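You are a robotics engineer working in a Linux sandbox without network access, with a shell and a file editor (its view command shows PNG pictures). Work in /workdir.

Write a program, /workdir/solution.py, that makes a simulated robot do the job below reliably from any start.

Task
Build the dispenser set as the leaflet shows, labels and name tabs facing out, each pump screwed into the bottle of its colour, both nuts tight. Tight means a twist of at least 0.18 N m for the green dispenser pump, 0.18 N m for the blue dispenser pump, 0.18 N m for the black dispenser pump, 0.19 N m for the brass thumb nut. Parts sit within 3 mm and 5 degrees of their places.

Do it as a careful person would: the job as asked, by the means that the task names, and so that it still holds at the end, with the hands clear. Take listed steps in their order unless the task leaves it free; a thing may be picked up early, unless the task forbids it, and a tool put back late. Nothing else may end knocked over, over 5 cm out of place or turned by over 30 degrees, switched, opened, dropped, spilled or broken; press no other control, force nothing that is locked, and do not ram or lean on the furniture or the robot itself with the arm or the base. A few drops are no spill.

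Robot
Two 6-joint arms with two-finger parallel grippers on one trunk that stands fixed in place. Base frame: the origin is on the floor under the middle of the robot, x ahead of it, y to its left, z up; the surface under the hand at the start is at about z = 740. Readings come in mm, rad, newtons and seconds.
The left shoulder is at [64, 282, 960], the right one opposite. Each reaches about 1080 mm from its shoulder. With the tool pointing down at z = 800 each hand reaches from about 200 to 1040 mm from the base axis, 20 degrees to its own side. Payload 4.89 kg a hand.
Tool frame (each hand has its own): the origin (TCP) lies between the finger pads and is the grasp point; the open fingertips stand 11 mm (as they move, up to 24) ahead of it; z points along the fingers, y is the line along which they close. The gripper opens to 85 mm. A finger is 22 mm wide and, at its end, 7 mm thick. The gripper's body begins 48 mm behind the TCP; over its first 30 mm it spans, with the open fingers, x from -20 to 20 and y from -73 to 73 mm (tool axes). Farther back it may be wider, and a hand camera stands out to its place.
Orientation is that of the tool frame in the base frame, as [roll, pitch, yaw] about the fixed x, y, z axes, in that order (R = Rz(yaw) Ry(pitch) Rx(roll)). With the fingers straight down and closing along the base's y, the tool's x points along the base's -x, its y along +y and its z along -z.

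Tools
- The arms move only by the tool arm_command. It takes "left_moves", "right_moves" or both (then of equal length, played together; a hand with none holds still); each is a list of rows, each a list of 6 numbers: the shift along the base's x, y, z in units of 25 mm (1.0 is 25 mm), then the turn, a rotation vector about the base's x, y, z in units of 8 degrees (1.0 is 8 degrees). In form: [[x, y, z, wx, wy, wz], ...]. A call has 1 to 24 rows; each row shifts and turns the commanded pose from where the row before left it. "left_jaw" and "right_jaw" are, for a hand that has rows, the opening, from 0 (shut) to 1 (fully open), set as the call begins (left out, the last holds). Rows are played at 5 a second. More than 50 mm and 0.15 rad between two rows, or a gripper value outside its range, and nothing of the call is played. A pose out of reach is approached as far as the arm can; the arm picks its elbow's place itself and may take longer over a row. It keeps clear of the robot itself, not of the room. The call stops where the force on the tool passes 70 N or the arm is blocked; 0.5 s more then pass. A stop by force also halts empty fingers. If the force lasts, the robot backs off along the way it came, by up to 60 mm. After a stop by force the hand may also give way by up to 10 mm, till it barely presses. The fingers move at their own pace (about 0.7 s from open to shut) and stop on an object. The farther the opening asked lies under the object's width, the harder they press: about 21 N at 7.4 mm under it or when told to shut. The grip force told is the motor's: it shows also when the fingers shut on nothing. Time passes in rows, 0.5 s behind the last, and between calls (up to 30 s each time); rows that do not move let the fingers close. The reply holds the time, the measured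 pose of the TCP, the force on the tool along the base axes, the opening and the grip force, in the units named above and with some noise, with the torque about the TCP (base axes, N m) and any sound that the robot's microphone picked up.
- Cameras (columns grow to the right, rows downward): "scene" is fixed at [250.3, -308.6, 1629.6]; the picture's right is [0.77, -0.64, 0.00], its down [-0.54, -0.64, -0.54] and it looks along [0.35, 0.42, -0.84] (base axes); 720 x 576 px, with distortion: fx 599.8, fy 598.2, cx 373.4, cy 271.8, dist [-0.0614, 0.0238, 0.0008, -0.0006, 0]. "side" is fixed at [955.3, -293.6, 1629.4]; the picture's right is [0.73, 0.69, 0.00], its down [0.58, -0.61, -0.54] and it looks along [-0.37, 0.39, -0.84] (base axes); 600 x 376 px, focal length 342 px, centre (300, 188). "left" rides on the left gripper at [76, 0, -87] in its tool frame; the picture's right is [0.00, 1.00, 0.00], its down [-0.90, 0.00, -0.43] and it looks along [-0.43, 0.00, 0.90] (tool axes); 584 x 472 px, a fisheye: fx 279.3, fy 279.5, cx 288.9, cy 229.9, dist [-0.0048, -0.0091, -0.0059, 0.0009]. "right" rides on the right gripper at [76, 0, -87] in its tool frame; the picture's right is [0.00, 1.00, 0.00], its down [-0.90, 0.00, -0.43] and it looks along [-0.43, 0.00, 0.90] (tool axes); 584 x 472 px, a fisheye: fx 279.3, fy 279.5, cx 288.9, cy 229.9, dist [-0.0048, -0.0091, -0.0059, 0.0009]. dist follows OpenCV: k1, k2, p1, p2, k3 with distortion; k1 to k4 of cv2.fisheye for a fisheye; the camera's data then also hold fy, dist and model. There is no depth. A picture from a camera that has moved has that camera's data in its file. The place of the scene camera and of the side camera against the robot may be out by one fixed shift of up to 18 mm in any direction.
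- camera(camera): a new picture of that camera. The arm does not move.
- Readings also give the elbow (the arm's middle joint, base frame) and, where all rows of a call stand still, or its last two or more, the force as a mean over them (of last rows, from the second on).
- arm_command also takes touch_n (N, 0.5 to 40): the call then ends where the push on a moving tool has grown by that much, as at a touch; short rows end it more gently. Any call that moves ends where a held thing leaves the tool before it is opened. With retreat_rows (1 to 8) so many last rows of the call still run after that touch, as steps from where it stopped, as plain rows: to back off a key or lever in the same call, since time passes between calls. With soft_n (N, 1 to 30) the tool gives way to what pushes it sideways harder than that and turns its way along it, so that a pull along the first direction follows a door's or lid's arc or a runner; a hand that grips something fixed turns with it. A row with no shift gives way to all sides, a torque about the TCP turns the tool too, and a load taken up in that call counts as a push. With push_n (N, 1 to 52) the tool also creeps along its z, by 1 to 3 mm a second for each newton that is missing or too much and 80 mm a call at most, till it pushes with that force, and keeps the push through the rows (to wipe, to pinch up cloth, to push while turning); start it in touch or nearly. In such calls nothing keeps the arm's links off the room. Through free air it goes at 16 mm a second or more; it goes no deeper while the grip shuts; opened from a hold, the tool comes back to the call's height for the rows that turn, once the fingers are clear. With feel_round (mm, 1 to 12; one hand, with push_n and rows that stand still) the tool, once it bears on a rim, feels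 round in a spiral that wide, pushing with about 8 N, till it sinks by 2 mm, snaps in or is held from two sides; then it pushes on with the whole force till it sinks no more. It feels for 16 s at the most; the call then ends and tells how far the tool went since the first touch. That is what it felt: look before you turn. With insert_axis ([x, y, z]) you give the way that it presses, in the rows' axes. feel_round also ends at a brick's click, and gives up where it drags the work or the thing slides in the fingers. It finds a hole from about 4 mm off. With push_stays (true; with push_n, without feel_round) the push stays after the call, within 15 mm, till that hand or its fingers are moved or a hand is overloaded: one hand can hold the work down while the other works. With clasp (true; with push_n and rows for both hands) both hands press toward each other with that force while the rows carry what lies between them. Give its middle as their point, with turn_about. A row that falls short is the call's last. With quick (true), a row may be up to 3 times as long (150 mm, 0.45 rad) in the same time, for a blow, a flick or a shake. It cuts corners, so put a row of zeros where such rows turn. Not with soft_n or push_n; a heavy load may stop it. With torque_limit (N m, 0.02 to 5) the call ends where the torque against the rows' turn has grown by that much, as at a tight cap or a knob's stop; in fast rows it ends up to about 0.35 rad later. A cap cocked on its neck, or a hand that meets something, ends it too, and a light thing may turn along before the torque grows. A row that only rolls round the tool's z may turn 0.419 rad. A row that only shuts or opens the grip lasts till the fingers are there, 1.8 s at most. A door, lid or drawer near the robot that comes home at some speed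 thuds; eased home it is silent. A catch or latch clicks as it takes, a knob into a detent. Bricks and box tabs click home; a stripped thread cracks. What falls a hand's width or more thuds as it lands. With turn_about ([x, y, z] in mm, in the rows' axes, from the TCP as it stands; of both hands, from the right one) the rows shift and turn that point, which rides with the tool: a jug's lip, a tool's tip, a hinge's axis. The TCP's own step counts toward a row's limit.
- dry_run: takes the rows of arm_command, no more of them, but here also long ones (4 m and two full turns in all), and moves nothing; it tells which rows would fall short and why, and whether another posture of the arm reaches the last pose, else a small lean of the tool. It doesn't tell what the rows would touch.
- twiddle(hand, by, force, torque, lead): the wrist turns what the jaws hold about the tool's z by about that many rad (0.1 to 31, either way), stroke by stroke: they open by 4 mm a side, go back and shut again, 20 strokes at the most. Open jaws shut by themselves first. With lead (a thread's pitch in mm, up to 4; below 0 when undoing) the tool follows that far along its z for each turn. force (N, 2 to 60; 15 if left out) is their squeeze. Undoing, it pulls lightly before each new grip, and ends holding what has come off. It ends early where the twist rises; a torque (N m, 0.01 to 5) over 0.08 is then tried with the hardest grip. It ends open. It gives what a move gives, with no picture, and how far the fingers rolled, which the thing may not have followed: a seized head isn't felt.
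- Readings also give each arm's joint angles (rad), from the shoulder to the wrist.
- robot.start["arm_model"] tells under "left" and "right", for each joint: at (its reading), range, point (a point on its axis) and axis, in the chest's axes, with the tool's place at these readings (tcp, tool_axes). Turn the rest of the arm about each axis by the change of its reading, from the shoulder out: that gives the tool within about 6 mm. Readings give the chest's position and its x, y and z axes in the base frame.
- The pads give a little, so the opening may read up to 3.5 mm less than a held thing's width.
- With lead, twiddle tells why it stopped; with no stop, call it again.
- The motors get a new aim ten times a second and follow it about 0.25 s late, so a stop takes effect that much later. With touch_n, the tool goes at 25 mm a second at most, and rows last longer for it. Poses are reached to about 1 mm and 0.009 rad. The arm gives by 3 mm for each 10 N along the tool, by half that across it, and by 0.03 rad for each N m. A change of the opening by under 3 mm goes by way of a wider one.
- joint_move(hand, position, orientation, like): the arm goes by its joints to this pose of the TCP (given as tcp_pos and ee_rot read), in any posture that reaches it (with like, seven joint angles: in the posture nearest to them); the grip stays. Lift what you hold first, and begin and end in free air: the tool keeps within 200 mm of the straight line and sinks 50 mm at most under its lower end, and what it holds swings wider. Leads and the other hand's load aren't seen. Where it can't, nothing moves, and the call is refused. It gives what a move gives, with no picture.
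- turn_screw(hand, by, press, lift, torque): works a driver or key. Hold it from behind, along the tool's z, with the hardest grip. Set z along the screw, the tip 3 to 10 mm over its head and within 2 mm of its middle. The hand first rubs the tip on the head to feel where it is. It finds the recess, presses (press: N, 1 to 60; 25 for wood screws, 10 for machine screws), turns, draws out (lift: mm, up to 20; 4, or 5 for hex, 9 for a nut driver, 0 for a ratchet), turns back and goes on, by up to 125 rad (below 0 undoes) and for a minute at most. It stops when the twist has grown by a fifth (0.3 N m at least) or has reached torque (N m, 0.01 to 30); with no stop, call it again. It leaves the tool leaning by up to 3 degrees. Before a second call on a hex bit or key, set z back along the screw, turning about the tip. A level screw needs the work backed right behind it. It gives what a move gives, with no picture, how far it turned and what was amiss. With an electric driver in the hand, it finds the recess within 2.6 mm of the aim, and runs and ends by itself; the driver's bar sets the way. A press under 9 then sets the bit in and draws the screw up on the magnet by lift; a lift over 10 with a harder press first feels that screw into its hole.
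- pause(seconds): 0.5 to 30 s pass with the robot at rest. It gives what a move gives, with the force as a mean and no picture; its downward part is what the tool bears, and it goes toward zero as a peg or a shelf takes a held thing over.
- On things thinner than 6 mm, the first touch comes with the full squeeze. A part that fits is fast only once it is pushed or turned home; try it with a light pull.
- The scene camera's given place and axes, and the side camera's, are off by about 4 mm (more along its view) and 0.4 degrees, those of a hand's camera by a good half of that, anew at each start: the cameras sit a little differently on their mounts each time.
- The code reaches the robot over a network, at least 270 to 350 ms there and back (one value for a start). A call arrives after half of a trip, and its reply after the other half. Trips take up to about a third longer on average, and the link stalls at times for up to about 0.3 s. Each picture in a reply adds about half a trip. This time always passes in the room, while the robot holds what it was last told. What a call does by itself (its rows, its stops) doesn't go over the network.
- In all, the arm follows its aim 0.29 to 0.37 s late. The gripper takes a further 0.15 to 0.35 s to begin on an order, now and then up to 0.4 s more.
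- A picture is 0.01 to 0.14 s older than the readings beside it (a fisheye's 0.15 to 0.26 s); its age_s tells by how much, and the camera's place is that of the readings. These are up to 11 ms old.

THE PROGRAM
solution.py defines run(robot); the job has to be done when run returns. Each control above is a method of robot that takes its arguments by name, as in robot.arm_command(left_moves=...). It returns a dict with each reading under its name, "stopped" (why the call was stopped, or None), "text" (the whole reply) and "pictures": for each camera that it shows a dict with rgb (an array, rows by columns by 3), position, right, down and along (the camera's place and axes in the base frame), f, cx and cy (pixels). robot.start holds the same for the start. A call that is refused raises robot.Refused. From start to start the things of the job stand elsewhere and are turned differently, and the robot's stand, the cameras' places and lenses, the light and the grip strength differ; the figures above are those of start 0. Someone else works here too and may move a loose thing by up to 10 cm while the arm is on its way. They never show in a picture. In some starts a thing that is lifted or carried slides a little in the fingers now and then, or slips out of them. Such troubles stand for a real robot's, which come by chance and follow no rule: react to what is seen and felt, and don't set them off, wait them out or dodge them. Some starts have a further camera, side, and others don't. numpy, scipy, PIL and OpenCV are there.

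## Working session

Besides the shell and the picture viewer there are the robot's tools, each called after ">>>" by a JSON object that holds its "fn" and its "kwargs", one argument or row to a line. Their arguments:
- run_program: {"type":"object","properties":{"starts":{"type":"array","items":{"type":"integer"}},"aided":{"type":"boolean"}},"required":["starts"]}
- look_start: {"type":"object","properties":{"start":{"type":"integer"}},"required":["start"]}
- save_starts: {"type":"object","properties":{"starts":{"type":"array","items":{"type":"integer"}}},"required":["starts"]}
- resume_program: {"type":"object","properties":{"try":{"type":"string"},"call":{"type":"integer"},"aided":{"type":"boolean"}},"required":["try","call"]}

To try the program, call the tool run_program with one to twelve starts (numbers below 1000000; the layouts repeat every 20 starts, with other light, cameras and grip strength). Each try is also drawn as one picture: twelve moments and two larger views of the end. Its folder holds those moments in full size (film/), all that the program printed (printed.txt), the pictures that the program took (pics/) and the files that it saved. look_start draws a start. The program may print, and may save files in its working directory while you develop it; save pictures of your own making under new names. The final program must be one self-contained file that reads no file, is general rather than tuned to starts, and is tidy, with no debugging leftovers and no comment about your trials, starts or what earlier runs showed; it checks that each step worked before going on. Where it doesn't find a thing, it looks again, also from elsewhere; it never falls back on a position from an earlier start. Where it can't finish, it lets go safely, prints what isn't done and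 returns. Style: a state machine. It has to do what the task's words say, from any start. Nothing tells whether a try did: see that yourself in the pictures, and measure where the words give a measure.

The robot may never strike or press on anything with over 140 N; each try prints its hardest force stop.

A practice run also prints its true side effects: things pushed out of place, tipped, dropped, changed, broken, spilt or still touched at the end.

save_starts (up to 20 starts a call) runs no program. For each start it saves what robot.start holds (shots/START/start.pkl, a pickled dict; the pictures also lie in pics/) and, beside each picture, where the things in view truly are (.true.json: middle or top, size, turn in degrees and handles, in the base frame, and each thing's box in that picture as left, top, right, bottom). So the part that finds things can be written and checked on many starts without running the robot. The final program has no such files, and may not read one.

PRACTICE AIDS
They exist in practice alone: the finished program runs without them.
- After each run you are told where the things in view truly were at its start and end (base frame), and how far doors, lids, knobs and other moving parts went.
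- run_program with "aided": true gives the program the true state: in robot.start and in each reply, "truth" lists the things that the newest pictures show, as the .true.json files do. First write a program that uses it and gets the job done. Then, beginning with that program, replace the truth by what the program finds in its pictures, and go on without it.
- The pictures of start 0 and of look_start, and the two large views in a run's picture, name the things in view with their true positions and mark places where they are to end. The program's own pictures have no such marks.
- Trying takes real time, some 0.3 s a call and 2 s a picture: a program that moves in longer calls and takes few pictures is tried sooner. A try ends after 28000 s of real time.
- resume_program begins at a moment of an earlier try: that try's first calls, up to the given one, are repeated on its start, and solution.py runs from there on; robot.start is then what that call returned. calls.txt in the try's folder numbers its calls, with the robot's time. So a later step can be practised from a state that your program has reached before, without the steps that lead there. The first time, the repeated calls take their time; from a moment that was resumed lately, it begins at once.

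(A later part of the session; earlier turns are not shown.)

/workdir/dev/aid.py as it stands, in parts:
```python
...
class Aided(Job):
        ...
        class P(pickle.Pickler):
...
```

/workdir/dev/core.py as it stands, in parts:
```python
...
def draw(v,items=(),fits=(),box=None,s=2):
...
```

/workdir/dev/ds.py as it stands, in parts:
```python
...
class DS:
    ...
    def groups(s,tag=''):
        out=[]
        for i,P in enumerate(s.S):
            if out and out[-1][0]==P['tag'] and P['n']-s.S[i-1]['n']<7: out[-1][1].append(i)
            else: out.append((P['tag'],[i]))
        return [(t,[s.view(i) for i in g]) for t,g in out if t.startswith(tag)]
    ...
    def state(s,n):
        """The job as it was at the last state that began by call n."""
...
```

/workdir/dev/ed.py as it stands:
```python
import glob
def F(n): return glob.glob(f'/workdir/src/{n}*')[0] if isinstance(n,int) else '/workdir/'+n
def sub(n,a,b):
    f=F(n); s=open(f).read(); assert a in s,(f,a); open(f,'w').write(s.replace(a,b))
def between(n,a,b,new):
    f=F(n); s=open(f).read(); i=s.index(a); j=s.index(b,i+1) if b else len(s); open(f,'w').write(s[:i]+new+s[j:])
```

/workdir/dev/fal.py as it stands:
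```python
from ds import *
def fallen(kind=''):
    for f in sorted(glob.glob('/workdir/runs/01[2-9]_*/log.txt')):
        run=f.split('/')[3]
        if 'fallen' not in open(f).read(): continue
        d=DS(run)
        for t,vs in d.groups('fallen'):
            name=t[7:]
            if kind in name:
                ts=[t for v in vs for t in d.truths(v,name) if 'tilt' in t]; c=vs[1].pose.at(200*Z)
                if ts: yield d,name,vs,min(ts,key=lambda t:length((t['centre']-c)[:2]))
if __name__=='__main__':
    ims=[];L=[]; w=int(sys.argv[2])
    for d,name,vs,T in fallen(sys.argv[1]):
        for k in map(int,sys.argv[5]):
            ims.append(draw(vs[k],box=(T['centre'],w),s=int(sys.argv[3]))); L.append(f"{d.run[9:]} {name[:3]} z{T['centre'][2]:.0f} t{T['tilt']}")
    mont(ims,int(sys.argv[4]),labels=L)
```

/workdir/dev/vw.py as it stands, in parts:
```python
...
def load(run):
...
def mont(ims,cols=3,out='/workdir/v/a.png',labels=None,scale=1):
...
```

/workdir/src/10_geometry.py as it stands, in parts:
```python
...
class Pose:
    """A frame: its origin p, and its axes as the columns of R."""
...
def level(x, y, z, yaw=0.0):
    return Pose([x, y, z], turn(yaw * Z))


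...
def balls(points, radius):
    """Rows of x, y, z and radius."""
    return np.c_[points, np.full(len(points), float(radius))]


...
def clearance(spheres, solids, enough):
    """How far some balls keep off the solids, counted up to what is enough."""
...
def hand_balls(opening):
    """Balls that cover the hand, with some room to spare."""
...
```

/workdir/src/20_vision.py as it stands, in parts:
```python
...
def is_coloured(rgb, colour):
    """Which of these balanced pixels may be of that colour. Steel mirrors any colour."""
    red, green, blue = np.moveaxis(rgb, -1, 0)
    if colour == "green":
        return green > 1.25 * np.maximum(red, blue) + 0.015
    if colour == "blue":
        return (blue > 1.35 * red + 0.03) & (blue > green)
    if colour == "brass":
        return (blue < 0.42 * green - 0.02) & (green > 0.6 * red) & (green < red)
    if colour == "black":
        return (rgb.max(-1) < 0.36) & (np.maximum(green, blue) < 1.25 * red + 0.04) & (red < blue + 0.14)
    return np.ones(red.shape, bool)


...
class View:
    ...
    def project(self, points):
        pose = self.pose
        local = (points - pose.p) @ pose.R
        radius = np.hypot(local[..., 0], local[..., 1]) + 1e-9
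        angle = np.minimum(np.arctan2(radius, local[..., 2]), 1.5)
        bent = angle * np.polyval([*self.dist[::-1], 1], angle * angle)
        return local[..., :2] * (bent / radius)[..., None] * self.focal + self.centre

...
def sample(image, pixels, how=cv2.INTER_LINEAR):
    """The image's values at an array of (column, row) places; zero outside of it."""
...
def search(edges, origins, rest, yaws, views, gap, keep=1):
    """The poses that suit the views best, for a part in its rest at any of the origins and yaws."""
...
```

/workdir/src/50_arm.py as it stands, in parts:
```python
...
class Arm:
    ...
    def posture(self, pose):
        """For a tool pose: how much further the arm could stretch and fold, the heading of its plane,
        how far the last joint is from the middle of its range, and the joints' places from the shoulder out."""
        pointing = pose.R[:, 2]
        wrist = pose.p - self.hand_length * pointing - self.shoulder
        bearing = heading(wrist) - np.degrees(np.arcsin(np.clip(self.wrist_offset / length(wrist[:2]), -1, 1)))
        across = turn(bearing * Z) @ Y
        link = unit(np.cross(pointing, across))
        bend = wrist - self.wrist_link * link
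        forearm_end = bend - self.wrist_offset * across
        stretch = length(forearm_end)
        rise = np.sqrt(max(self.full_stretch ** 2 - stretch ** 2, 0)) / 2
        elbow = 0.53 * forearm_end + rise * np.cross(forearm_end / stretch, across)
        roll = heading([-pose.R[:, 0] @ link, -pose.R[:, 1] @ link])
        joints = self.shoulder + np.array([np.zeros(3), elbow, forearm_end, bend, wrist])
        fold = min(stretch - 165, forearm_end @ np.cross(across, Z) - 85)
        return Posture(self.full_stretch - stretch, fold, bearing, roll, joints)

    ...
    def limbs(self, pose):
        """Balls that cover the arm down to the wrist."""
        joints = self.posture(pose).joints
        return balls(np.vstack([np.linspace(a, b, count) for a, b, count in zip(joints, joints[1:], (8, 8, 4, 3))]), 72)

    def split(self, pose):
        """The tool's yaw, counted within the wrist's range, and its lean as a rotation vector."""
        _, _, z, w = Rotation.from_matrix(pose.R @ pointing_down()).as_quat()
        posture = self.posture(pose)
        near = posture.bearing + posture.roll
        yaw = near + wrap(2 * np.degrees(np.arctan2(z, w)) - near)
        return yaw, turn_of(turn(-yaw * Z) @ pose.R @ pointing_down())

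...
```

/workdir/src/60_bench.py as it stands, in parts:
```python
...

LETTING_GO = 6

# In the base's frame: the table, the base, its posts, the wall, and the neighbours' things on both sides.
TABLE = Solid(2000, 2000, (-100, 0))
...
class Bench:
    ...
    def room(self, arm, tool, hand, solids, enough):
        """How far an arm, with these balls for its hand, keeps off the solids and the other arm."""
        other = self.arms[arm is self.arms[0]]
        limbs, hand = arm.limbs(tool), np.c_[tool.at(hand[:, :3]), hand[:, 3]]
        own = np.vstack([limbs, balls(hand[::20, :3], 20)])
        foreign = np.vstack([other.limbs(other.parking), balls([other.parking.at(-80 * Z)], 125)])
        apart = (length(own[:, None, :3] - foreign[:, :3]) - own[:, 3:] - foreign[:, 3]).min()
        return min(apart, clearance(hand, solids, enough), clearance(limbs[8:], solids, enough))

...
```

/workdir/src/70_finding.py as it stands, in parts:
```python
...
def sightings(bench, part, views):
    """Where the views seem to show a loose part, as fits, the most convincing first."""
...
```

>>> {"fn": "run_program", "kwargs": {
  "starts": [309],
  "aided": true
}}

```text
start 309: the program ran to its end; ended at 297 s after 902 calls; force stops 0; side effects: none; picture: runs/016_start309/film.png
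truly, at the start (base frame, mm): body wash bottle middle [661.0, 370.0, 804.0], turned -1.0 degrees; green name tab middle [395.0, 252.0, 759.0], turned -95.0 degrees; conditioner bottle middle [534.0, 359.0, 804.0], turned -172.0 degrees; blue name tab middle [435.0, 248.0, 759.0], turned -95.0 degrees; lotion bottle middle [622.0, 275.0, 804.0], turned 107.0 degrees; black name tab middle [355.0, 256.0, 759.0], turned -95.0 degrees; locking bar middle [465.0, 44.0, 756.0], turned -88.0 degrees; drip trough middle [360.0, 40.0, 748.0], turned -88.0 degrees; green dispenser pump middle [619.0, -228.0, 811.0], turned -87.0 degrees; blue dispenser pump middle [479.0, -236.0, 811.0], turned -87.0 degrees; black dispenser pump middle [549.0, -232.0, 811.0], turned -87.0 degrees; brass thumb nut middle [566.0, -132.0, 747.0], turned 177.0 degrees; brass thumb nut middle [463.0, -147.0, 747.0], turned 78.0 degrees; green dispenser pump head middle [619.0, -234.0, 896.0], slid to -0.0 (shut 0.0, open 11.0); black dispenser pump head middle [549.0, -237.0, 896.0], slid to -0.0 (shut 0.0, open 11.0); blue dispenser pump head middle [480.0, -241.0, 896.0], slid to -0.0 (shut 0.0, open 11.0)
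truly, at the end (base frame, mm): body wash bottle middle [661.0, 370.0, 804.0], turned -1.0 degrees; green name tab middle [395.0, 252.0, 759.0], turned -95.0 degrees; conditioner bottle middle [534.0, 359.0, 804.0], turned -172.0 degrees; blue name tab middle [435.0, 248.0, 759.0], turned -95.0 degrees; lotion bottle middle [622.0, 275.0, 804.0], turned 107.0 degrees; black name tab middle [355.0, 256.0, 759.0], turned -95.0 degrees; locking bar middle [465.0, 44.0, 756.0], turned -88.0 degrees; drip trough middle [360.0, 40.0, 748.0], turned -88.0 degrees; green dispenser pump middle [619.0, -228.0, 811.0], turned -87.0 degrees; blue dispenser pump middle [479.0, -236.0, 811.0], turned -87.0 degrees; black dispenser pump middle [549.0, -232.0, 811.0], turned -87.0 degrees; brass thumb nut middle [566.0, -132.0, 747.0], turned 177.0 degrees; brass thumb nut middle [463.0, -147.0, 747.0], turned 78.0 degrees; grid frame middle [415.0, -605.0, 754.0], turned -90.0 degrees; frame rest middle [415.0, -605.0, 746.0], turned -90.0 degrees; card reader middle [395.0, 560.0, 747.0], turned -94.0 degrees
truly, parts that move: green dispenser pump head slides from 0 (shut) to 11 (open) mm: -0 at the start, -0 to -0 on the way, -0 at the end; black dispenser pump head slides from 0 (shut) to 11 (open) mm: -0 at the start, -0 to -0 on the way, -0 at the end; blue dispenser pump head slides from 0 (shut) to 11 (open) mm: -0 at the start, -0 to -0 on the way, -0 at the end
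['stopped', 'text', 'every row is in reach', 'truth', 'pictures']
```

```bash
cd /workdir/dev; export OMP_NUM_THREADS=1 OPENBLAS_NUM_THREADS=1; cat > d1.py <<'E'
from core import *
import re
out=pickle.load(open('/workdir/runs/016_start309/dry.pkl','rb'))
c=Counter(re.sub(r'-?[\d.]+','N',o[3])[:260] for o in out)
for k,n in c.most_common(12): print(n,k)
print([o[3] for o in out if 'short' in o[3]][:2])
E
python3 d1.py; cat > d2.py <<'E'
from ds import *
d=DS('015_start300')
g=[vs for t,vs in d.groups('FIND left nut')]
vs=[v for x in g for v in x if v.P['n']>253]; print([v.P['n'] for v in vs])
j=d.state(244); p=j.bench.parts[4]; p.pose=None
print([(f.pose,f.best_quality) for f in sightings(j.bench,p,vs)])
print([(q.name,q.pose) for q in j.bench.parts[10:]])
mont([draw(v,s=1) for v in vs],3)
E
python3 d2.py
```

```text
880 every row is in reach
3 right hand would fall short: row N, N (row N: the arm would meet the other arm; short by N mm and N rad; no clear posture reaches the last pose from here; it does with the tool turned by [N, N, N] rad about the base axes)
2 left hand would fall short: row N (row N: the arm would meet the other arm; short by N mm and N rad; no clear posture reaches the last pose from here; it does with the tool turned by [N, N, N] rad about the base axes)
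2 left hand would fall short: row N, N, N, N, N, N, N, N, N (row N: the arm would meet the other arm; short by N mm and N rad; no clear posture reaches the last pose from here; it does with the tool turned by [N, N, N] rad about the base axes)
2 left hand would fall short: row N, N, N (row N: the arm would meet the other arm; short by N mm and N rad; another posture of the arm reaches the last pose)
1 right hand would fall short: row N, N, N, N, N, N, N, N, N (row N: the arm would meet the other arm; short by N mm and N rad; no clear posture reaches the last pose from here; it does with the tool turned by [N, N, N] rad about the base axes)
1 left hand would fall short: row N, N, N (row N: the arm would meet the other arm; short by N mm and N rad; no clear posture reaches the last pose from here; it does with the tool turned by [N, N, N] rad about the base axes)
1 right hand would fall short: row N, N, N, N, N, N, N, N (row N: the arm would meet the other arm; short by N mm and N rad; no clear posture reaches the last pose from here; it does with the tool turned by [N, N, N] rad about the base axes)
1 left hand would fall short: row N, N, N, N, N (row N: the arm would meet the other arm; short by N mm and N rad; no clear posture reaches the last pose from here; it does with the tool turned by [N, N, N] rad about the base axes)
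1 right hand would fall short: row N, N, N, N, N (row N: the arm would meet the other arm; short by N mm and N rad; no clear posture reaches the last pose from here; it does with the tool turned by [N, N, N] rad about the base axes)
1 left hand would fall short: row N, N, N, N, N (row N: the arm would meet the other arm; short by N mm and N rad; no clear posture reaches the last pose from here)
1 left hand would fall short: row N (row N: the arm would meet the other arm; short by N mm and N rad; another posture of the arm reaches the last pose)
['right hand would fall short: row 16, 17, 18, 19, 20, 21, 22, 23, 24 (row 16: the arm would meet the other arm; short by 10.0 mm and 0.017 rad; no clear posture reaches the last pose from here; it does with the tool turned by [0.0, 0.262, 0.035] rad about the base axes)', 'left hand would fall short: row 22, 23, 24 (row 22: the arm would meet the other arm; short by 23.0 mm and 0.0 rad; no clear posture reaches the last pose from here; it does with the tool turned by [-0.175, 0.07, -0.192] rad about the base axes)']
[257, 260, 263]
[]
[('black name tab', [639.1, 273.1, 745.2] yaw -113.3 tilt 0.0), ('blue name tab', [712.5, 241.1, 745.2] yaw -113.4 tilt 0.0), ('green name tab', [676.0, 257.2, 745.2] yaw -113.4 tilt 0.0)]
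```

View /workdir/v/a.png

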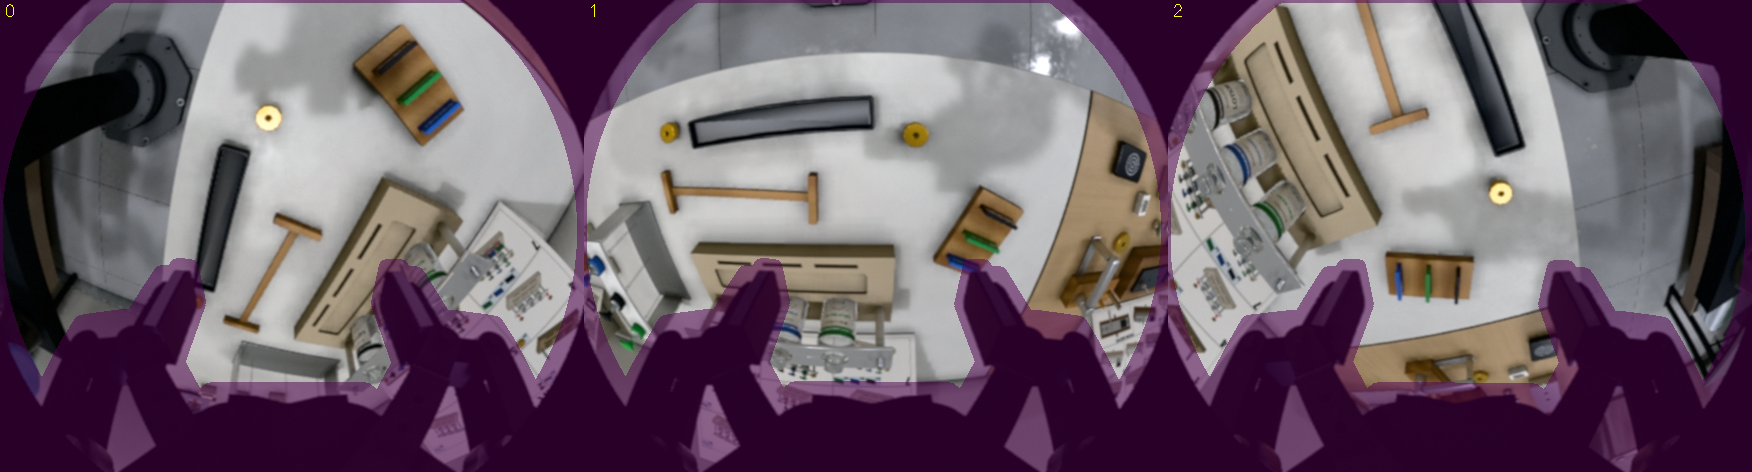

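```bash
cd /workdir/dev; export OMP_NUM_THREADS=1 OPENBLAS_NUM_THREADS=1; cat > d1.py <<'E'
from core import *
import re
out=pickle.load(open('/workdir/runs/016_start309/dry.pkl','rb'))
class R: start=pickle.load(open('/workdir/shots/6/start.pkl','rb'))
A={s:Arm(R,s) for s in('left','right')}
for s in A: print(s,A[s].posture(A[s].parking).joints.round().tolist(),A[s].wrist_offset,A[s].hand_length,A[s].wrist_link)
for side,P,rooms,txt in out:
    if 'short' in txt:
        k=int(re.search(r'\(row (\d+)',txt)[1])-1; p=Pose(*P[k]); why=re.search(r'\(row \d+: ([^;]*; short by [\d.]+)',txt)[1]
        print(side,round(rooms[k]),p.p.round(),A[side].posture(p).joints[1:].round().astype(int).tolist(),why[14:])
E
python3 d1.py; cat >> d2.py <<'E'
for v in vs:
    print(sample(v.smooth,v.project(np.array([[547.+x,163,754] for x in (-14,-12,-10,-7,7,10,12,14)]))).round(2).tolist())
E
python3 d2.py | tail -3 | sed -E 's/([0-9]\.[0-9]{2})[0-9]+/\1/g'
```

```text
left [[60.0, 420.0, 960.0], [-41.0, 297.0, 1344.0], [213.0, 607.0, 1322.0], [317.0, 522.0, 1322.0], [380.0, 600.0, 1322.0]] -133.96426999999997 241.99199 100.08202000000004
right [[60.0, -420.0, 960.0], [-41.0, -297.0, 1344.0], [213.0, -607.0, 1322.0], [317.0, -523.0, 1322.0], [380.0, -600.0, 1322.0]] 134.02032000000003 242.09999999999997 99.92919999999998
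right 137 [ 371.  146. 1080.] [[128, -290, 1356], [306, 50, 1264], [187, 112, 1264], [233, 200, 1272]] meet the other arm; short by 10.0
left 108 [ 446. -276.  891.] [[201, 140, 1244], [343, -142, 1008], [224, -202, 1008], [264, -283, 1051]] meet the other arm; short by 23.0
left 159 [ 324.  -41. 1096.] [[87, 372, 1376], [276, 31, 1299], [159, -34, 1299], [207, -121, 1292]] meet the other arm; short by 5.0
right 101 [ 362.  236. 1080.] [[151, -233, 1331], [319, 116, 1275], [199, 175, 1275], [242, 264, 1289]] meet the other arm; short by 23.0
left 38 [ 306. -341. 1080.] [[190, 150, 1269], [357, -196, 1317], [236, -254, 1317], [280, -344, 1320]] meet the other arm; short by 25.0
right 106 [299. 283. 933.] [[194, -177, 1284], [377, 154, 1184], [259, 219, 1184], [307, 306, 1174]] meet the other arm; short by 43.0
right 61 [ 374.  223. 1080.] [[179, -158, 1279], [339, 195, 1288], [217, 251, 1288], [256, 337, 1258]] meet the other arm; short by 40.0
left 89 [ 353. -173. 1080.] [[167, 189, 1304], [330, -165, 1293], [208, -221, 1293], [247, -304, 1253]] meet the other arm; short by 36.0
left 116 [ 282.  -89. 1080.] [[141, 254, 1343], [313, -97, 1316], [192, -156, 1316], [230, -234, 1266]] meet the other arm; short by 16.0
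right 98 [350. 371. 982.] [[202, -198, 1288], [367, 61, 1037], [254, 133, 1037], [285, 182, 1119]] meet the other arm; short by 8.0
right 37 [289. 413. 882.] [[221, -107, 1206], [393, 228, 1113], [273, 290, 1113], [319, 378, 1120]] meet the other arm; short by 17.0
left 100 [ 319. -255. 1080.] [[161, 218, 1322], [336, -131, 1312], [216, -191, 1312], [260, -280, 1313]] meet the other arm; short by 23.0
left 87 [ 349. -381.  766.] [[233, 90, 1171], [394, -218, 996], [276, -280, 996], [322, -368, 1006]] meet the other arm; short by 7.0
left 72 [ 288. -357. 1080.] [[148, 228, 1328], [306, -120, 1238], [184, -176, 1238], [220, -254, 1288]] meet the other arm; short by 46.0
left 70 [ 324. -215.  873.] [[219, 54, 1124], [371, -298, 1083], [248, -351, 1083], [273, -410, 1006]] meet the other arm; short by 15.0
left 113 [ 294. -354.  967.] [[226, 216, 1288], [413, -14, 1024], [309, -99, 1024], [356, -156, 1092]] meet the other arm; short by 49.0
right 151 [ 289.   39. 1080.] [[96, -354, 1374], [283, -10, 1310], [165, 54, 1310], [211, 139, 1286]] meet the other arm; short by 12.0
left 115 [ 369. -170. 1080.] [[116, 298, 1357], [263, -21, 1168], [141, -77, 1168], [176, -153, 1224]] meet the other arm; short by 42.0
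right 77 [367. 353. 876.] [[189, -132, 1244], [325, 173, 1037], [203, 228, 1037], [240, 311, 1078]] meet the other arm; short by 43.0
left 110 [ 312. -240. 1080.] [[146, 249, 1340], [320, -100, 1303], [201, -160, 1303], [245, -249, 1313]] meet the other arm; short by 19.0
[[0.95, 0.91, 0.80], [1.23, 1.09, 0.81], [1.45, 1.25, 0.89], [1.49, 1.29, 0.95], [1.5, 1.32, 1.03], [1.48, 1.30, 1.02], [1.30, 1.16, 0.92], [1.05, 0.99, 0.86]]
[[0.73, 0.67, 0.54], [0.75, 0.62, 0.25], [0.86, 0.67, 0.11], [0.82, 0.64, 0.07], [0.72, 0.56, 0.03], [0.70, 0.55, 0.07], [0.68, 0.56, 0.25], [0.70, 0.64, 0.54]]
[[0.82, 0.79, 0.70], [1.07, 0.97, 0.74], [1.37, 1.22, 0.87], [1.49, 1.28, 0.92], [1.46, 1.26, 0.88], [1.48, 1.27, 0.89], [1.37, 1.20, 0.81], [1.04, 0.93, 0.68]]
```

```bash
cd /workdir/dev; export OMP_NUM_THREADS=1 OPENBLAS_NUM_THREADS=1; cat > e1.py <<'E'
from ed import *
sub(50,'''        joints = self.shoulder + np.array([np.zeros(3), elbow, forearm_end, bend, wrist])
''','''        aside = self.wrist_offset * across
        joints = self.shoulder + np.array([aside, elbow + aside, elbow, forearm_end, bend, wrist])
''')
sub(50,'''        return balls(np.vstack([np.linspace(a, b, count) for a, b, count in zip(joints, joints[1:], (8, 8, 4, 3))]), 72)
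''','''        return balls(np.vstack([np.linspace(*link) for link in zip(joints, joints[1:], (8, 3, 8, 4, 3))]), 72)
''')
sub(60,"limbs[8:]","limbs[11:]")
E
python3 e1.py; cat > d1.py <<'E'
from core import *
import re
out=pickle.load(open('/workdir/runs/016_start309/dry.pkl','rb'))
class R: start=pickle.load(open('/workdir/shots/6/start.pkl','rb'))
A={s:Arm(R,s) for s in('left','right')}; b=Bench(level(735,0,740),tuple(A.values()))
bad=[];ok=[]
for side,P,rooms,txt in out:
    r=[b.room(A[side],Pose(*p),hand_balls(85),[],1000) for p in P[6:]]
    if 'short' in txt:
        k=int(re.search(r'\(row (\d+)',txt)[1])-1-6; bad.append((round(r[k]),int(float(re.search(r'short by ([\d.]+)',txt)[1]))))
    else: ok.append(round(min(r)))
print(sorted(bad)); print(sorted(ok)[:40])
E
python3 d1.py
```

```text
[(-52, 43), (-27, 46), (-22, 23), (-20, 15), (-18, 42), (-16, 43), (-14, 7), (-13, 36), (-10, 23), (-10, 49), (-8, 40), (-6, 16), (-2, 19), (1, 17), (1, 23), (6, 8), (9, 10), (18, 12), (19, 25), (25, 5)]
[-14, -6, -4, 2, 5, 6, 6, 7, 8, 9, 10, 11, 11, 14, 14, 15, 18, 21, 22, 22, 22, 23, 24, 26, 28, 28, 29, 29, 30, 31, 31, 37, 38, 40, 42, 44, 45, 45, 46, 47]
```

```bash
cd /workdir/dev; export OMP_NUM_THREADS=1 OPENBLAS_NUM_THREADS=1; python3 - <<'E'
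from ed import *
sub(60,"return min(apart, clearance(","return min(apart - ARMS_APART, clearance(")
sub(60,"LETTING_GO = 6\n","LETTING_GO = 6\nARMS_APART = 40\n")
sub(20,'''        return (blue < 0.42 * green - 0.02) & (green > 0.6 * red) & (green < red)
''','''        glaring = (green > 1) & (blue < 0.84 * green)
        return ((blue < 0.42 * green - 0.02) | glaring) & (green > 0.6 * red) & (green < red + 0.2 * glaring)
''')
E
cat aid.py | head -30; cat > d3.py <<'E'
from fal import *
L={}
for d,name,vs,T in fallen(): L.setdefault(name.split()[-1],[]).append(f"{d.run[9:]}{name[:3]} z{T['centre'][2]:.0f} t{T['tilt']}")
for k,v in L.items(): print(k,len(v),'; '.join(v))
print(T)
E
python3 d3.py; python3 fal.py bottle 110 2 3 012
```

```text
from core import *
from rec import Rec
import traceback
NM={'body wash bottle':'green bottle','conditioner bottle':'blue bottle','lotion bottle':'black bottle'}
def myname(n): return NM.get(n,n.replace('dispenser ',''))
def tpose(t):
    z=t['foot_top_z'][0]+(108 if 'pump' in t['name'] else 0); return level(t['centre'][0],t['centre'][1],z,t.get('yaw',0))
class Aided(Job):
    SCREW=False
    def __init__(s,robot):
        robot.start.setdefault('arm_model',pickle.load(open('/workdir/shots/6/start.pkl','rb'))['arm_model'])
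        super().__init__(Rec(robot)); s.t0=time.time()
    def truths(s,part,ts=None):
        return [t for t in (ts or s.robot.now) if myname(t['name'])==part.name or ('nut' in t['name'] and 'nut' in part.name)]
    def tell(s,w=''):
        if s.part:
            for t in s.truths(s.part): s.robot.note('TRUTH',w,t['name'],t['centre'],t.get('yaw'),t.get('tilt'),t.get('foot_top_z'))
    def step(s,state):
        s.robot.tag=f"{state.name} {s.part.name if s.part else ''}"; s.robot.note('STATE',s.robot.tag,s.robot.last['time_s'],round(time.time()-s.t0)); s.tell()
        s.dump(state)
        try: return super().step(state)
        except Setback as e: s.robot.note('SETBACK',e); raise
    def dump(s,state):
        import io
        class P(pickle.Pickler):
            def persistent_id(_,o):
                if o is s.robot: return 'robot'
                if isinstance(o,View): return 'none'
                if isinstance(o,dict) and 'time_s' in o: return 'reply'
        b=io.BytesIO(); P(b).dump((state,vars(s)))
bottle 8 301gre z791 t90; 303bla z804 t0; 305bla z804 t0; 307gre z804 t0; 309bla z804 t0; 311gre z804 t0; 313blu z804 t0; 209gre z759 t90
bar 2 301loc z756 t0; 303loc z756 t0
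nut 15 301lef z747 t0; 301rig z752 t90; 303lef z747 t0; 303rig z747 t0; 305lef z753 t0; 305rig z747 t0; 307lef z752 t0; 307rig z747 t180; 309lef z778 t90; 309rig z779 t180; 311lef z750 t37; 311rig z747 t0; 313lef z747 t0; 313rig z747 t180; 300lef z747 t0
pump 17 301bla z754 t90; 301blu z758 t93; 301gre z754 t90; 303bla z754 t90; 303blu z811 t0; 303gre z828 t122; 305bla z871 t54; 305blu z780 t90; 305gre z751 t86; 307bla z754 t90; 307gre z754 t90; 309bla z754 t90; 309blu z825 t27; 311bla z754 t90; 311gre z754 t90; 313blu z780 t90; 313gre z756 t92
trough 3 301dri z804 t13; 305dri z800 t13; 313dri z790 t90
tab 13 301bla z768 t180; 301blu z759 t0; 301gre z759 t13; 303blu z754 t0; 303gre z768 t0; 307blu z742 t90; 307gre z754 t180; 311bla z751 t93; 311blu z768 t0; 311gre z754 t0; 313bla z768 t0; 313blu z754 t0; 313gre z742 t90
{'name': 'brass thumb nut', 'centre': [547.0, 163.0, 747.0], 'size': [27.0, 27.0, 14.0], 'yaw': -143.0, 'tilt': 0, 'foot_top_z': [740.0, 754.0]}
```

```bash
cd /workdir/dev; export OMP_NUM_THREADS=1 OPENBLAS_NUM_THREADS=1; cp ../v/a.png ../v/b.png; python3 fal.py pump 150 1 6 1
```

```text
(no output)
```

View /workdir/v/b.png

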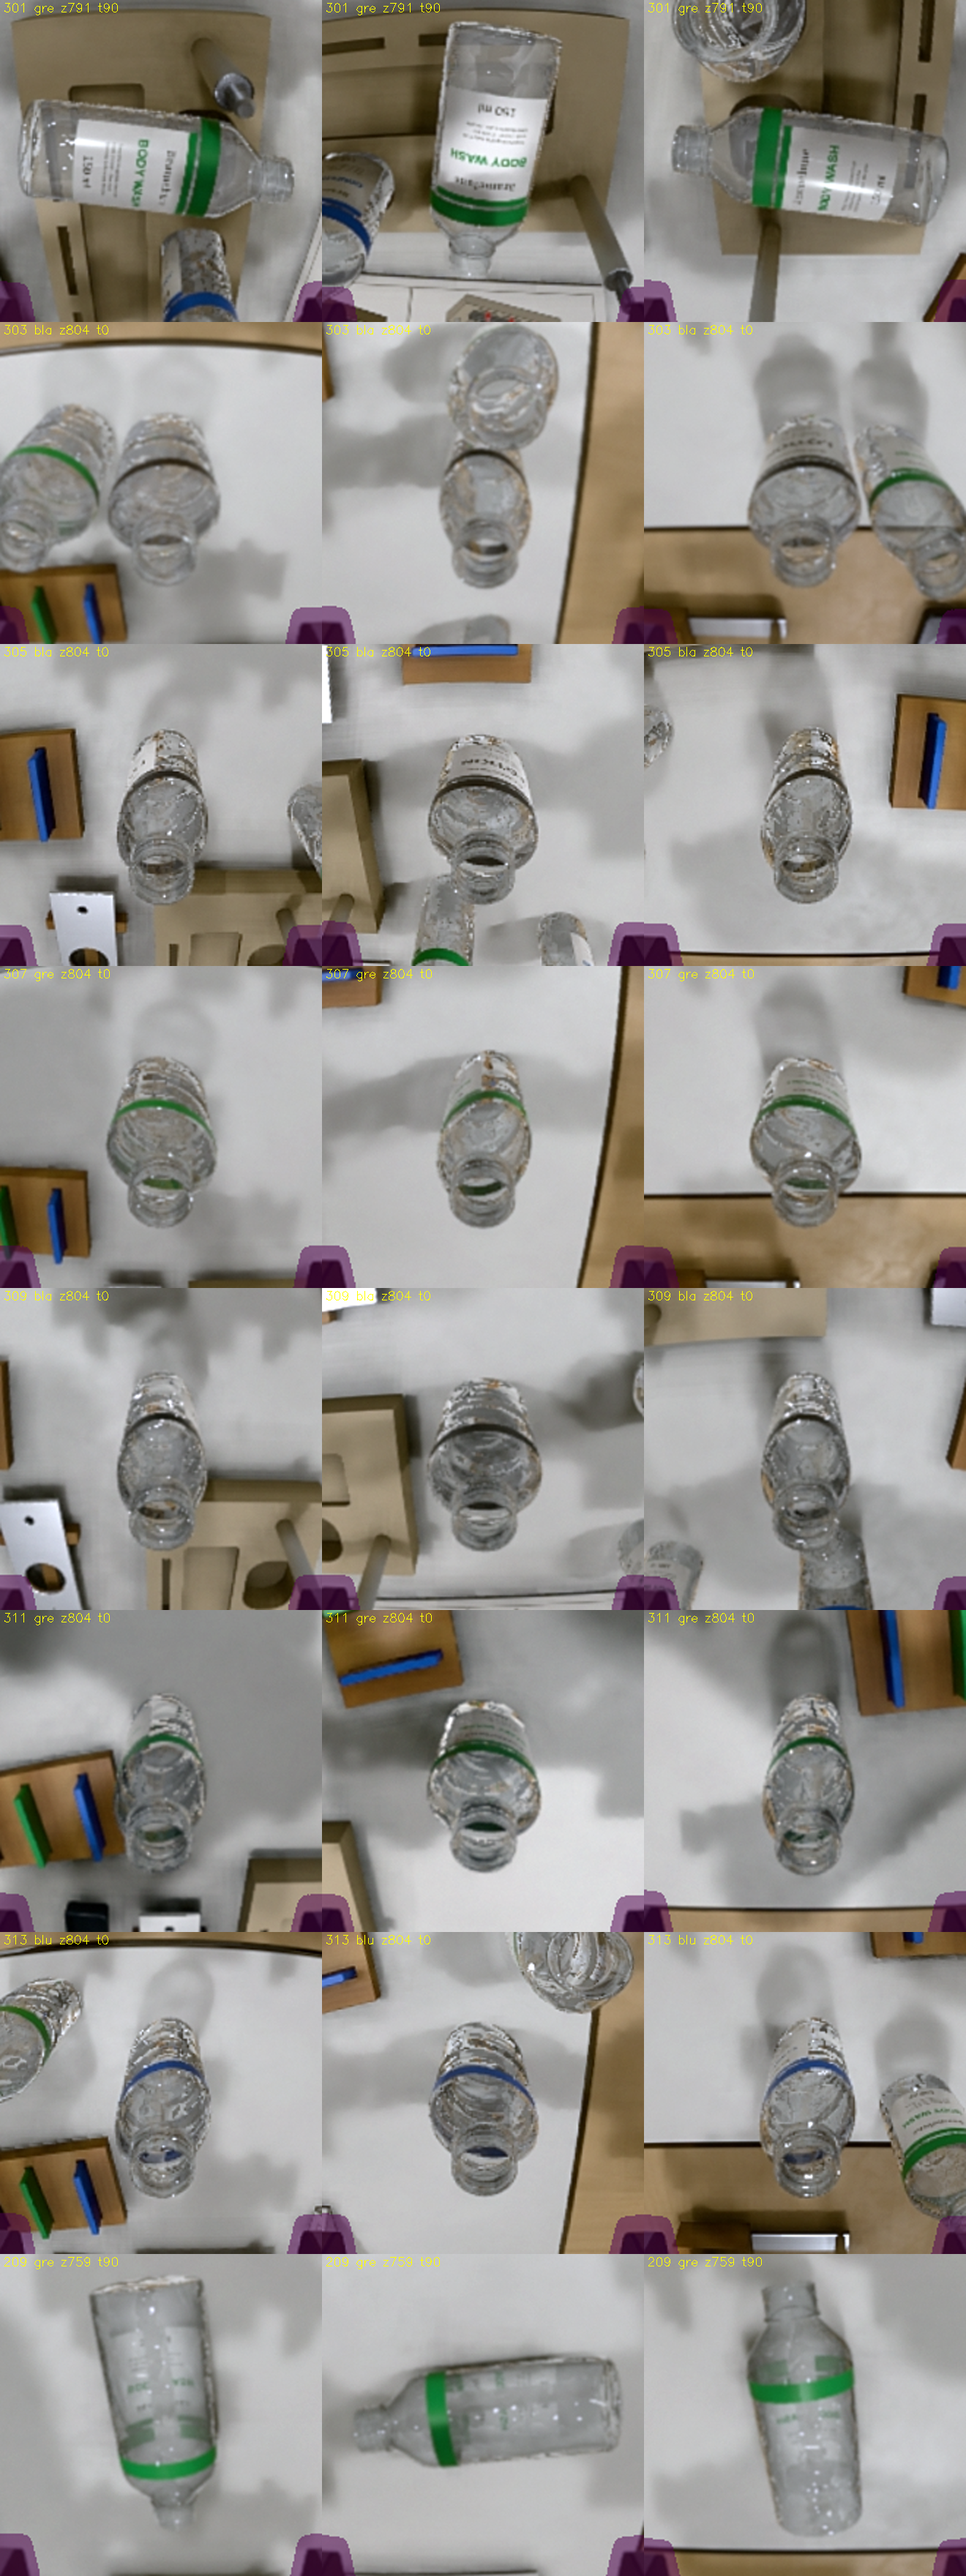

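View /workdir/v/a.png

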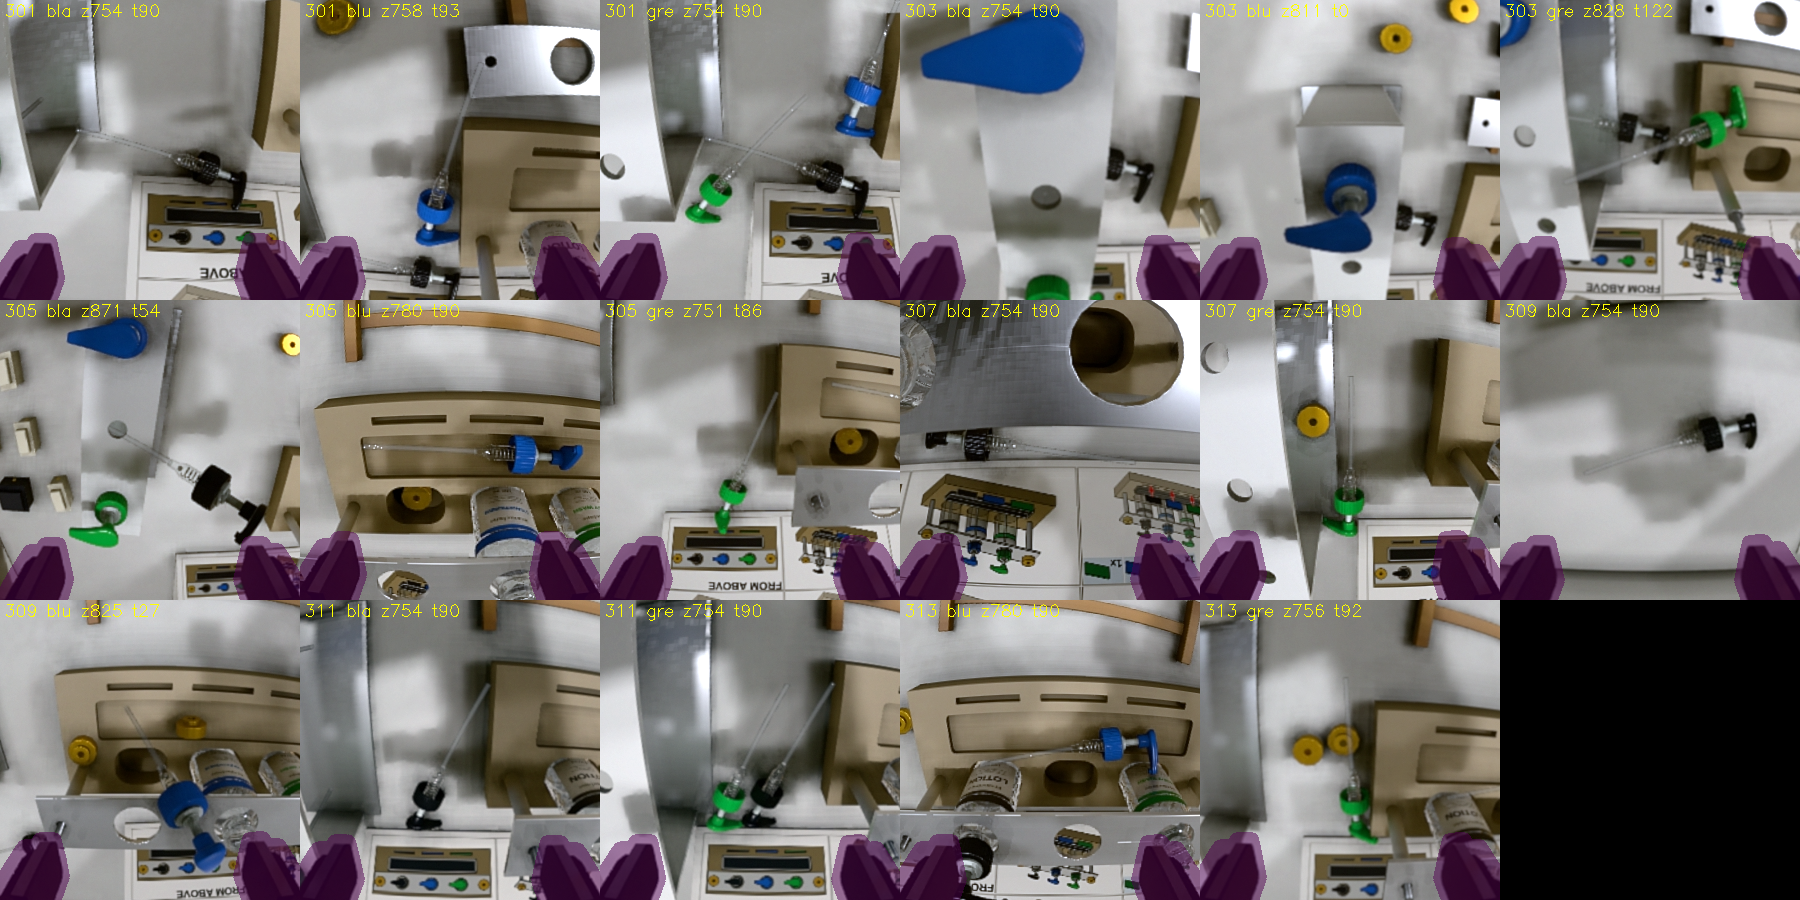

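```bash
cd /workdir/runs; grep -l "left the tool" */log.txt | while read f; do echo -n "${f%/log.txt}: "; awk '/STATE/{s=$3" "$4" "$5} /STATE PLACE/{n++} /SETBACK.*left the tool/{printf "[%d %s] ", n, s} END{print "of", n}' $f; done; cd ../dev; ./rng 015 209 222 233 140;  ./rng 015 209 233 300 140 | grep -E "TRUE|SETB"
```

```text
009_start26: of 
011_start114: [0 PUT_IN locking bar] of 
012_start207: [1 PLACE black bottle] [3 PLACE blue bottle] of 3
012_start209: [6 PLACE left nut] of 6
013_start224: [6 PICK black pump] of 13
013_start230: [6 PLACE right nut] [15 PLACE drip trough] of 22
013_start234: [5 PLACE left nut] of 14
013_start239: [6 PLACE right nut] of 6
014_start305: [9 PLACE green pump] of 10
014_start313: [7 PICK blue pump] of 13
015_start209: [3 PLACE green bottle] [4 PLACE green bottle] [5 PLACE locking bar] of 5
#222 r 24 {jaw: 0.75} [464.3,44.5,839] [-1.532] w 63.9 g0 F [0.6,-0.8,-0.1] 
#223 r 2 {jaw: 0.75} [465.3,42.9,799.3] [-1.532] w 63.9 g0 F [-0.6,0,-0.6] 
#225 shot 53 right PICK locking bar
#225 over q 0.96 0.96 n 139 locking bar [464.8,45.4,753.6] 92.1 t0.0 | TRUE ([465,44,754] -88.0 t0,0)
#226 r 2 [464.4,45.6,788.9] [-1.532] w 63.9 g0 F [-0.2,0.7,-0.9] 
#227 r 5 {touch_n: 4} [463,45.6,767.3] [-1.532] w 63.9 g0 F [0.4,-0.2,0.1] 
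#228 r 3 [464.9,44.3,767.3] [-1.532] w 63.9 g0 F [0.2,0.3,0.8] 
#229 r 3 {jaw: 0.0} [465.9,44.7,767.3] [-1.532] w 47.7 g22 F [-0.16,-0.16,0.19] 
#230 r 2 [465.6,44.5,790.3] [-1.532] w 47.7 g21 F [0,1,0] 
#230 STATE PLACE locking bar 466.5 376 28
#231 r 15 [491.4,44.9,919.5] [-1.541] w 0.0 g17 F [-0.7,-1.3,1] STOP11 the held thing left the tool
#231 SETBACK the right was STOP11 the held thing left the tool
#231 STATE RECOVER locking bar 469.4 378 29
#232 r 3 {jaw: 0.0} [491.1,45.3,918] [-1.541] w 0.0 g17 F [-0.14,-0.03,-0.13] 
#233 r 3 {jaw: 0.07} [491.1,45.3,918] [-1.541] w 5.8 g0 F [0.08,-0.02,0.16] 
#254 measure q 0.85 0.87 n 474 locking bar [431.5,39.6,748.4] 76.1 t4.1 | TRUE ([432,38,740] -104.0 t0,3)
#257 over q 0.95 0.95 n 145 locking bar [431.5,39.5,748.4] 76.2 t4.1 | TRUE ([432,38,740] -104.0 t0,3)
#262 SETBACK the fingers did not close on the locking bar
#274 measure q 0.27 0.30 n 474 locking bar None | TRUE ([415,44,740] -104.0 t0,3)
#294 measure q 0.86 0.88 n 475 locking bar [414.8,44.7,748.6] 75.6 t3.9 | TRUE ([415,44,740] -104.0 t0,3)
#294 SETBACK no hand can take the locking bar
```

```bash
cd /workdir/dev; ./rng 015 209 152 196 140 | grep -v shot | grep -v "jaw: 1.0" | cut -c1-125; ./rng 015 209 257 262 140
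```

```text
#153 measure q 0.80 0.85 n 149 green bottle [660.8,370.3,739.6] 0.8 t0.0 | TRUE ([661,370,740] -1.0 t0,0)
#153 STATE PICK green bottle 312.5 271 24
#154 l 16 {jaw: 0.68} [661.1,370.7,912.1] [-3.126] w 58.0 g0 F [0.1,0.2,0] 
#156 over q 0.75 0.75 n 24 green bottle [660.8,370.3,739.6] 0.8 t0.0 | TRUE ([661,370,740] -1.0 t0,0)
#157 l 1 [660.3,370.2,900.6] [-3.126] w 58.0 g0 F [-0.6,0.8,0] 
#158 l 13 {touch_n: 4} [661.1,371.6,836.9] [-3.126] w 58.0 g0 F [-0.1,-0.8,-0.2] 
#159 l 3 [660.7,369.2,835.9] [-3.126] w 58.0 g0 F [0.5,-1.2,0.5] 
#160 l 3 [660.7,369.2,836.1] [-3.126] w 58.0 g0 F [0.2,-1.2,0.1] 
#161 l 3 [661,370.7,835.5] [-3.126] w 58.0 g0 F [0.1,-0.8,0] 
#162 l 3 {jaw: 0.0} [661,370.7,835.5] [-3.126] w 37.8 g21 F [-0.17,-0.12,0.28] 
#163 l 2 [659.5,372,857] [-3.126] w 37.8 g21 F [-0.8,-0.2,0.1] 
#163 STATE PLACE green bottle 332.8 285 25
#164 l 24 [589.7,366.4,890.9] [3.131] w 0.0 g17 F [0.1,0,0.2] STOP10 the held thing left the tool
#164 SETBACK the left was STOP10 the held thing left the tool
#164 STATE RECOVER green bottle 335.6 287 25
#165 l 3 {jaw: 0.0} [589.4,366.8,890.7] [3.133] w 0.0 g17 F [-0.03,-0.02,0.13] 
#166 l 3 {jaw: 0.07} [589.4,366.8,890.7] [3.133] w 6.1 g0 F [0.06,-0.1,-0.1] 
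#167 l 5 [589.3,366.8,933.9] [3.133] w 6.1 g0 F [-0.3,-0.2,0] 
#167 STATE FIND green bottle 340.7 290 25
#168 l 1 [588.5,366.3,953.4] [3.133] w 6.1 g0 F [0.4,0.3,-0.1] 
#187 measure q 0.78 0.83 n 139 green bottle [646.1,399.4,739.6] 14.3 t0.0 | TRUE ([646,399,740] 12.0 t0,0)
#187 STATE PICK green bottle 377.9 318 26
#188 l 14 {jaw: 0.68} [646.8,398.9,914.7] [-2.894] w 58.4 g0 F [0.8,0.7,-0.3] 
#190 over q 0.70 0.70 n 20 green bottle [646.1,399.4,739.6] 14.3 t0.0 | TRUE ([646,399,740] 12.0 t0,0)
#191 l 2 [646,398.8,900.6] [-2.894] w 58.4 g0 F [-0.1,0,-0.6] 
#192 l 13 {touch_n: 4} [646.6,399.3,836.6] [-2.894] w 58.4 g0 F [-0.2,0.1,0.5] 
#193 l 3 {jaw: 0.0} [645.9,399.3,836.8] [-2.892] w 37.7 g21 F [0,0.15,0.12] 
#194 l 2 [645.5,399.3,856.8] [-2.894] w 37.7 g21 F [0,0.8,-0.2] 
#194 STATE PLACE green bottle 392.7 327 26
#195 l 24 [572.7,304.5,891.5] [2.764] w 0.0 g16 F [-0.4,-1,0.1] STOP15 the held thing left the tool
#195 SETBACK the left was STOP15 the held thing left the tool
#195 STATE RECOVER green bottle 396.4 331 26
#196 l 3 {jaw: 0.0} [572.7,304.9,891.7] [2.768] w 0.0 g16 F [-0.09,0.06,-0.01] 
#257 shot 60 right PICK locking bar
#257 over q 0.95 0.95 n 145 locking bar [431.5,39.5,748.4] 76.2 t4.1 | TRUE ([432,38,740] -104.0 t0,3)
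#258 r 2 [432.6,36.6,792.2] [-1.813] w 64.6 g0 F [-0.1,-0.2,0] 
#259 r 5 {touch_n: 4} [431.9,38,769.2] [-1.813] w 64.6 g0 F [0.2,0.5,1] 
#260 r 3 [432.8,38.5,770.6] [-1.813] w 64.6 g0 F [-0.4,-0.8,0.3] 
#261 r 3 [432.3,37.2,771] [-1.813] w 64.6 g0 F [-0.6,-0.5,-0.7] 
#262 r 3 {jaw: 0.0} [432.8,37.8,775.6] [-1.814] w 0.2 g18 F [0.5,-1.19,6.03] 
#262 SETBACK the fingers did not close on the locking bar
#262 STATE RECOVER locking bar 530.1 411 32
```

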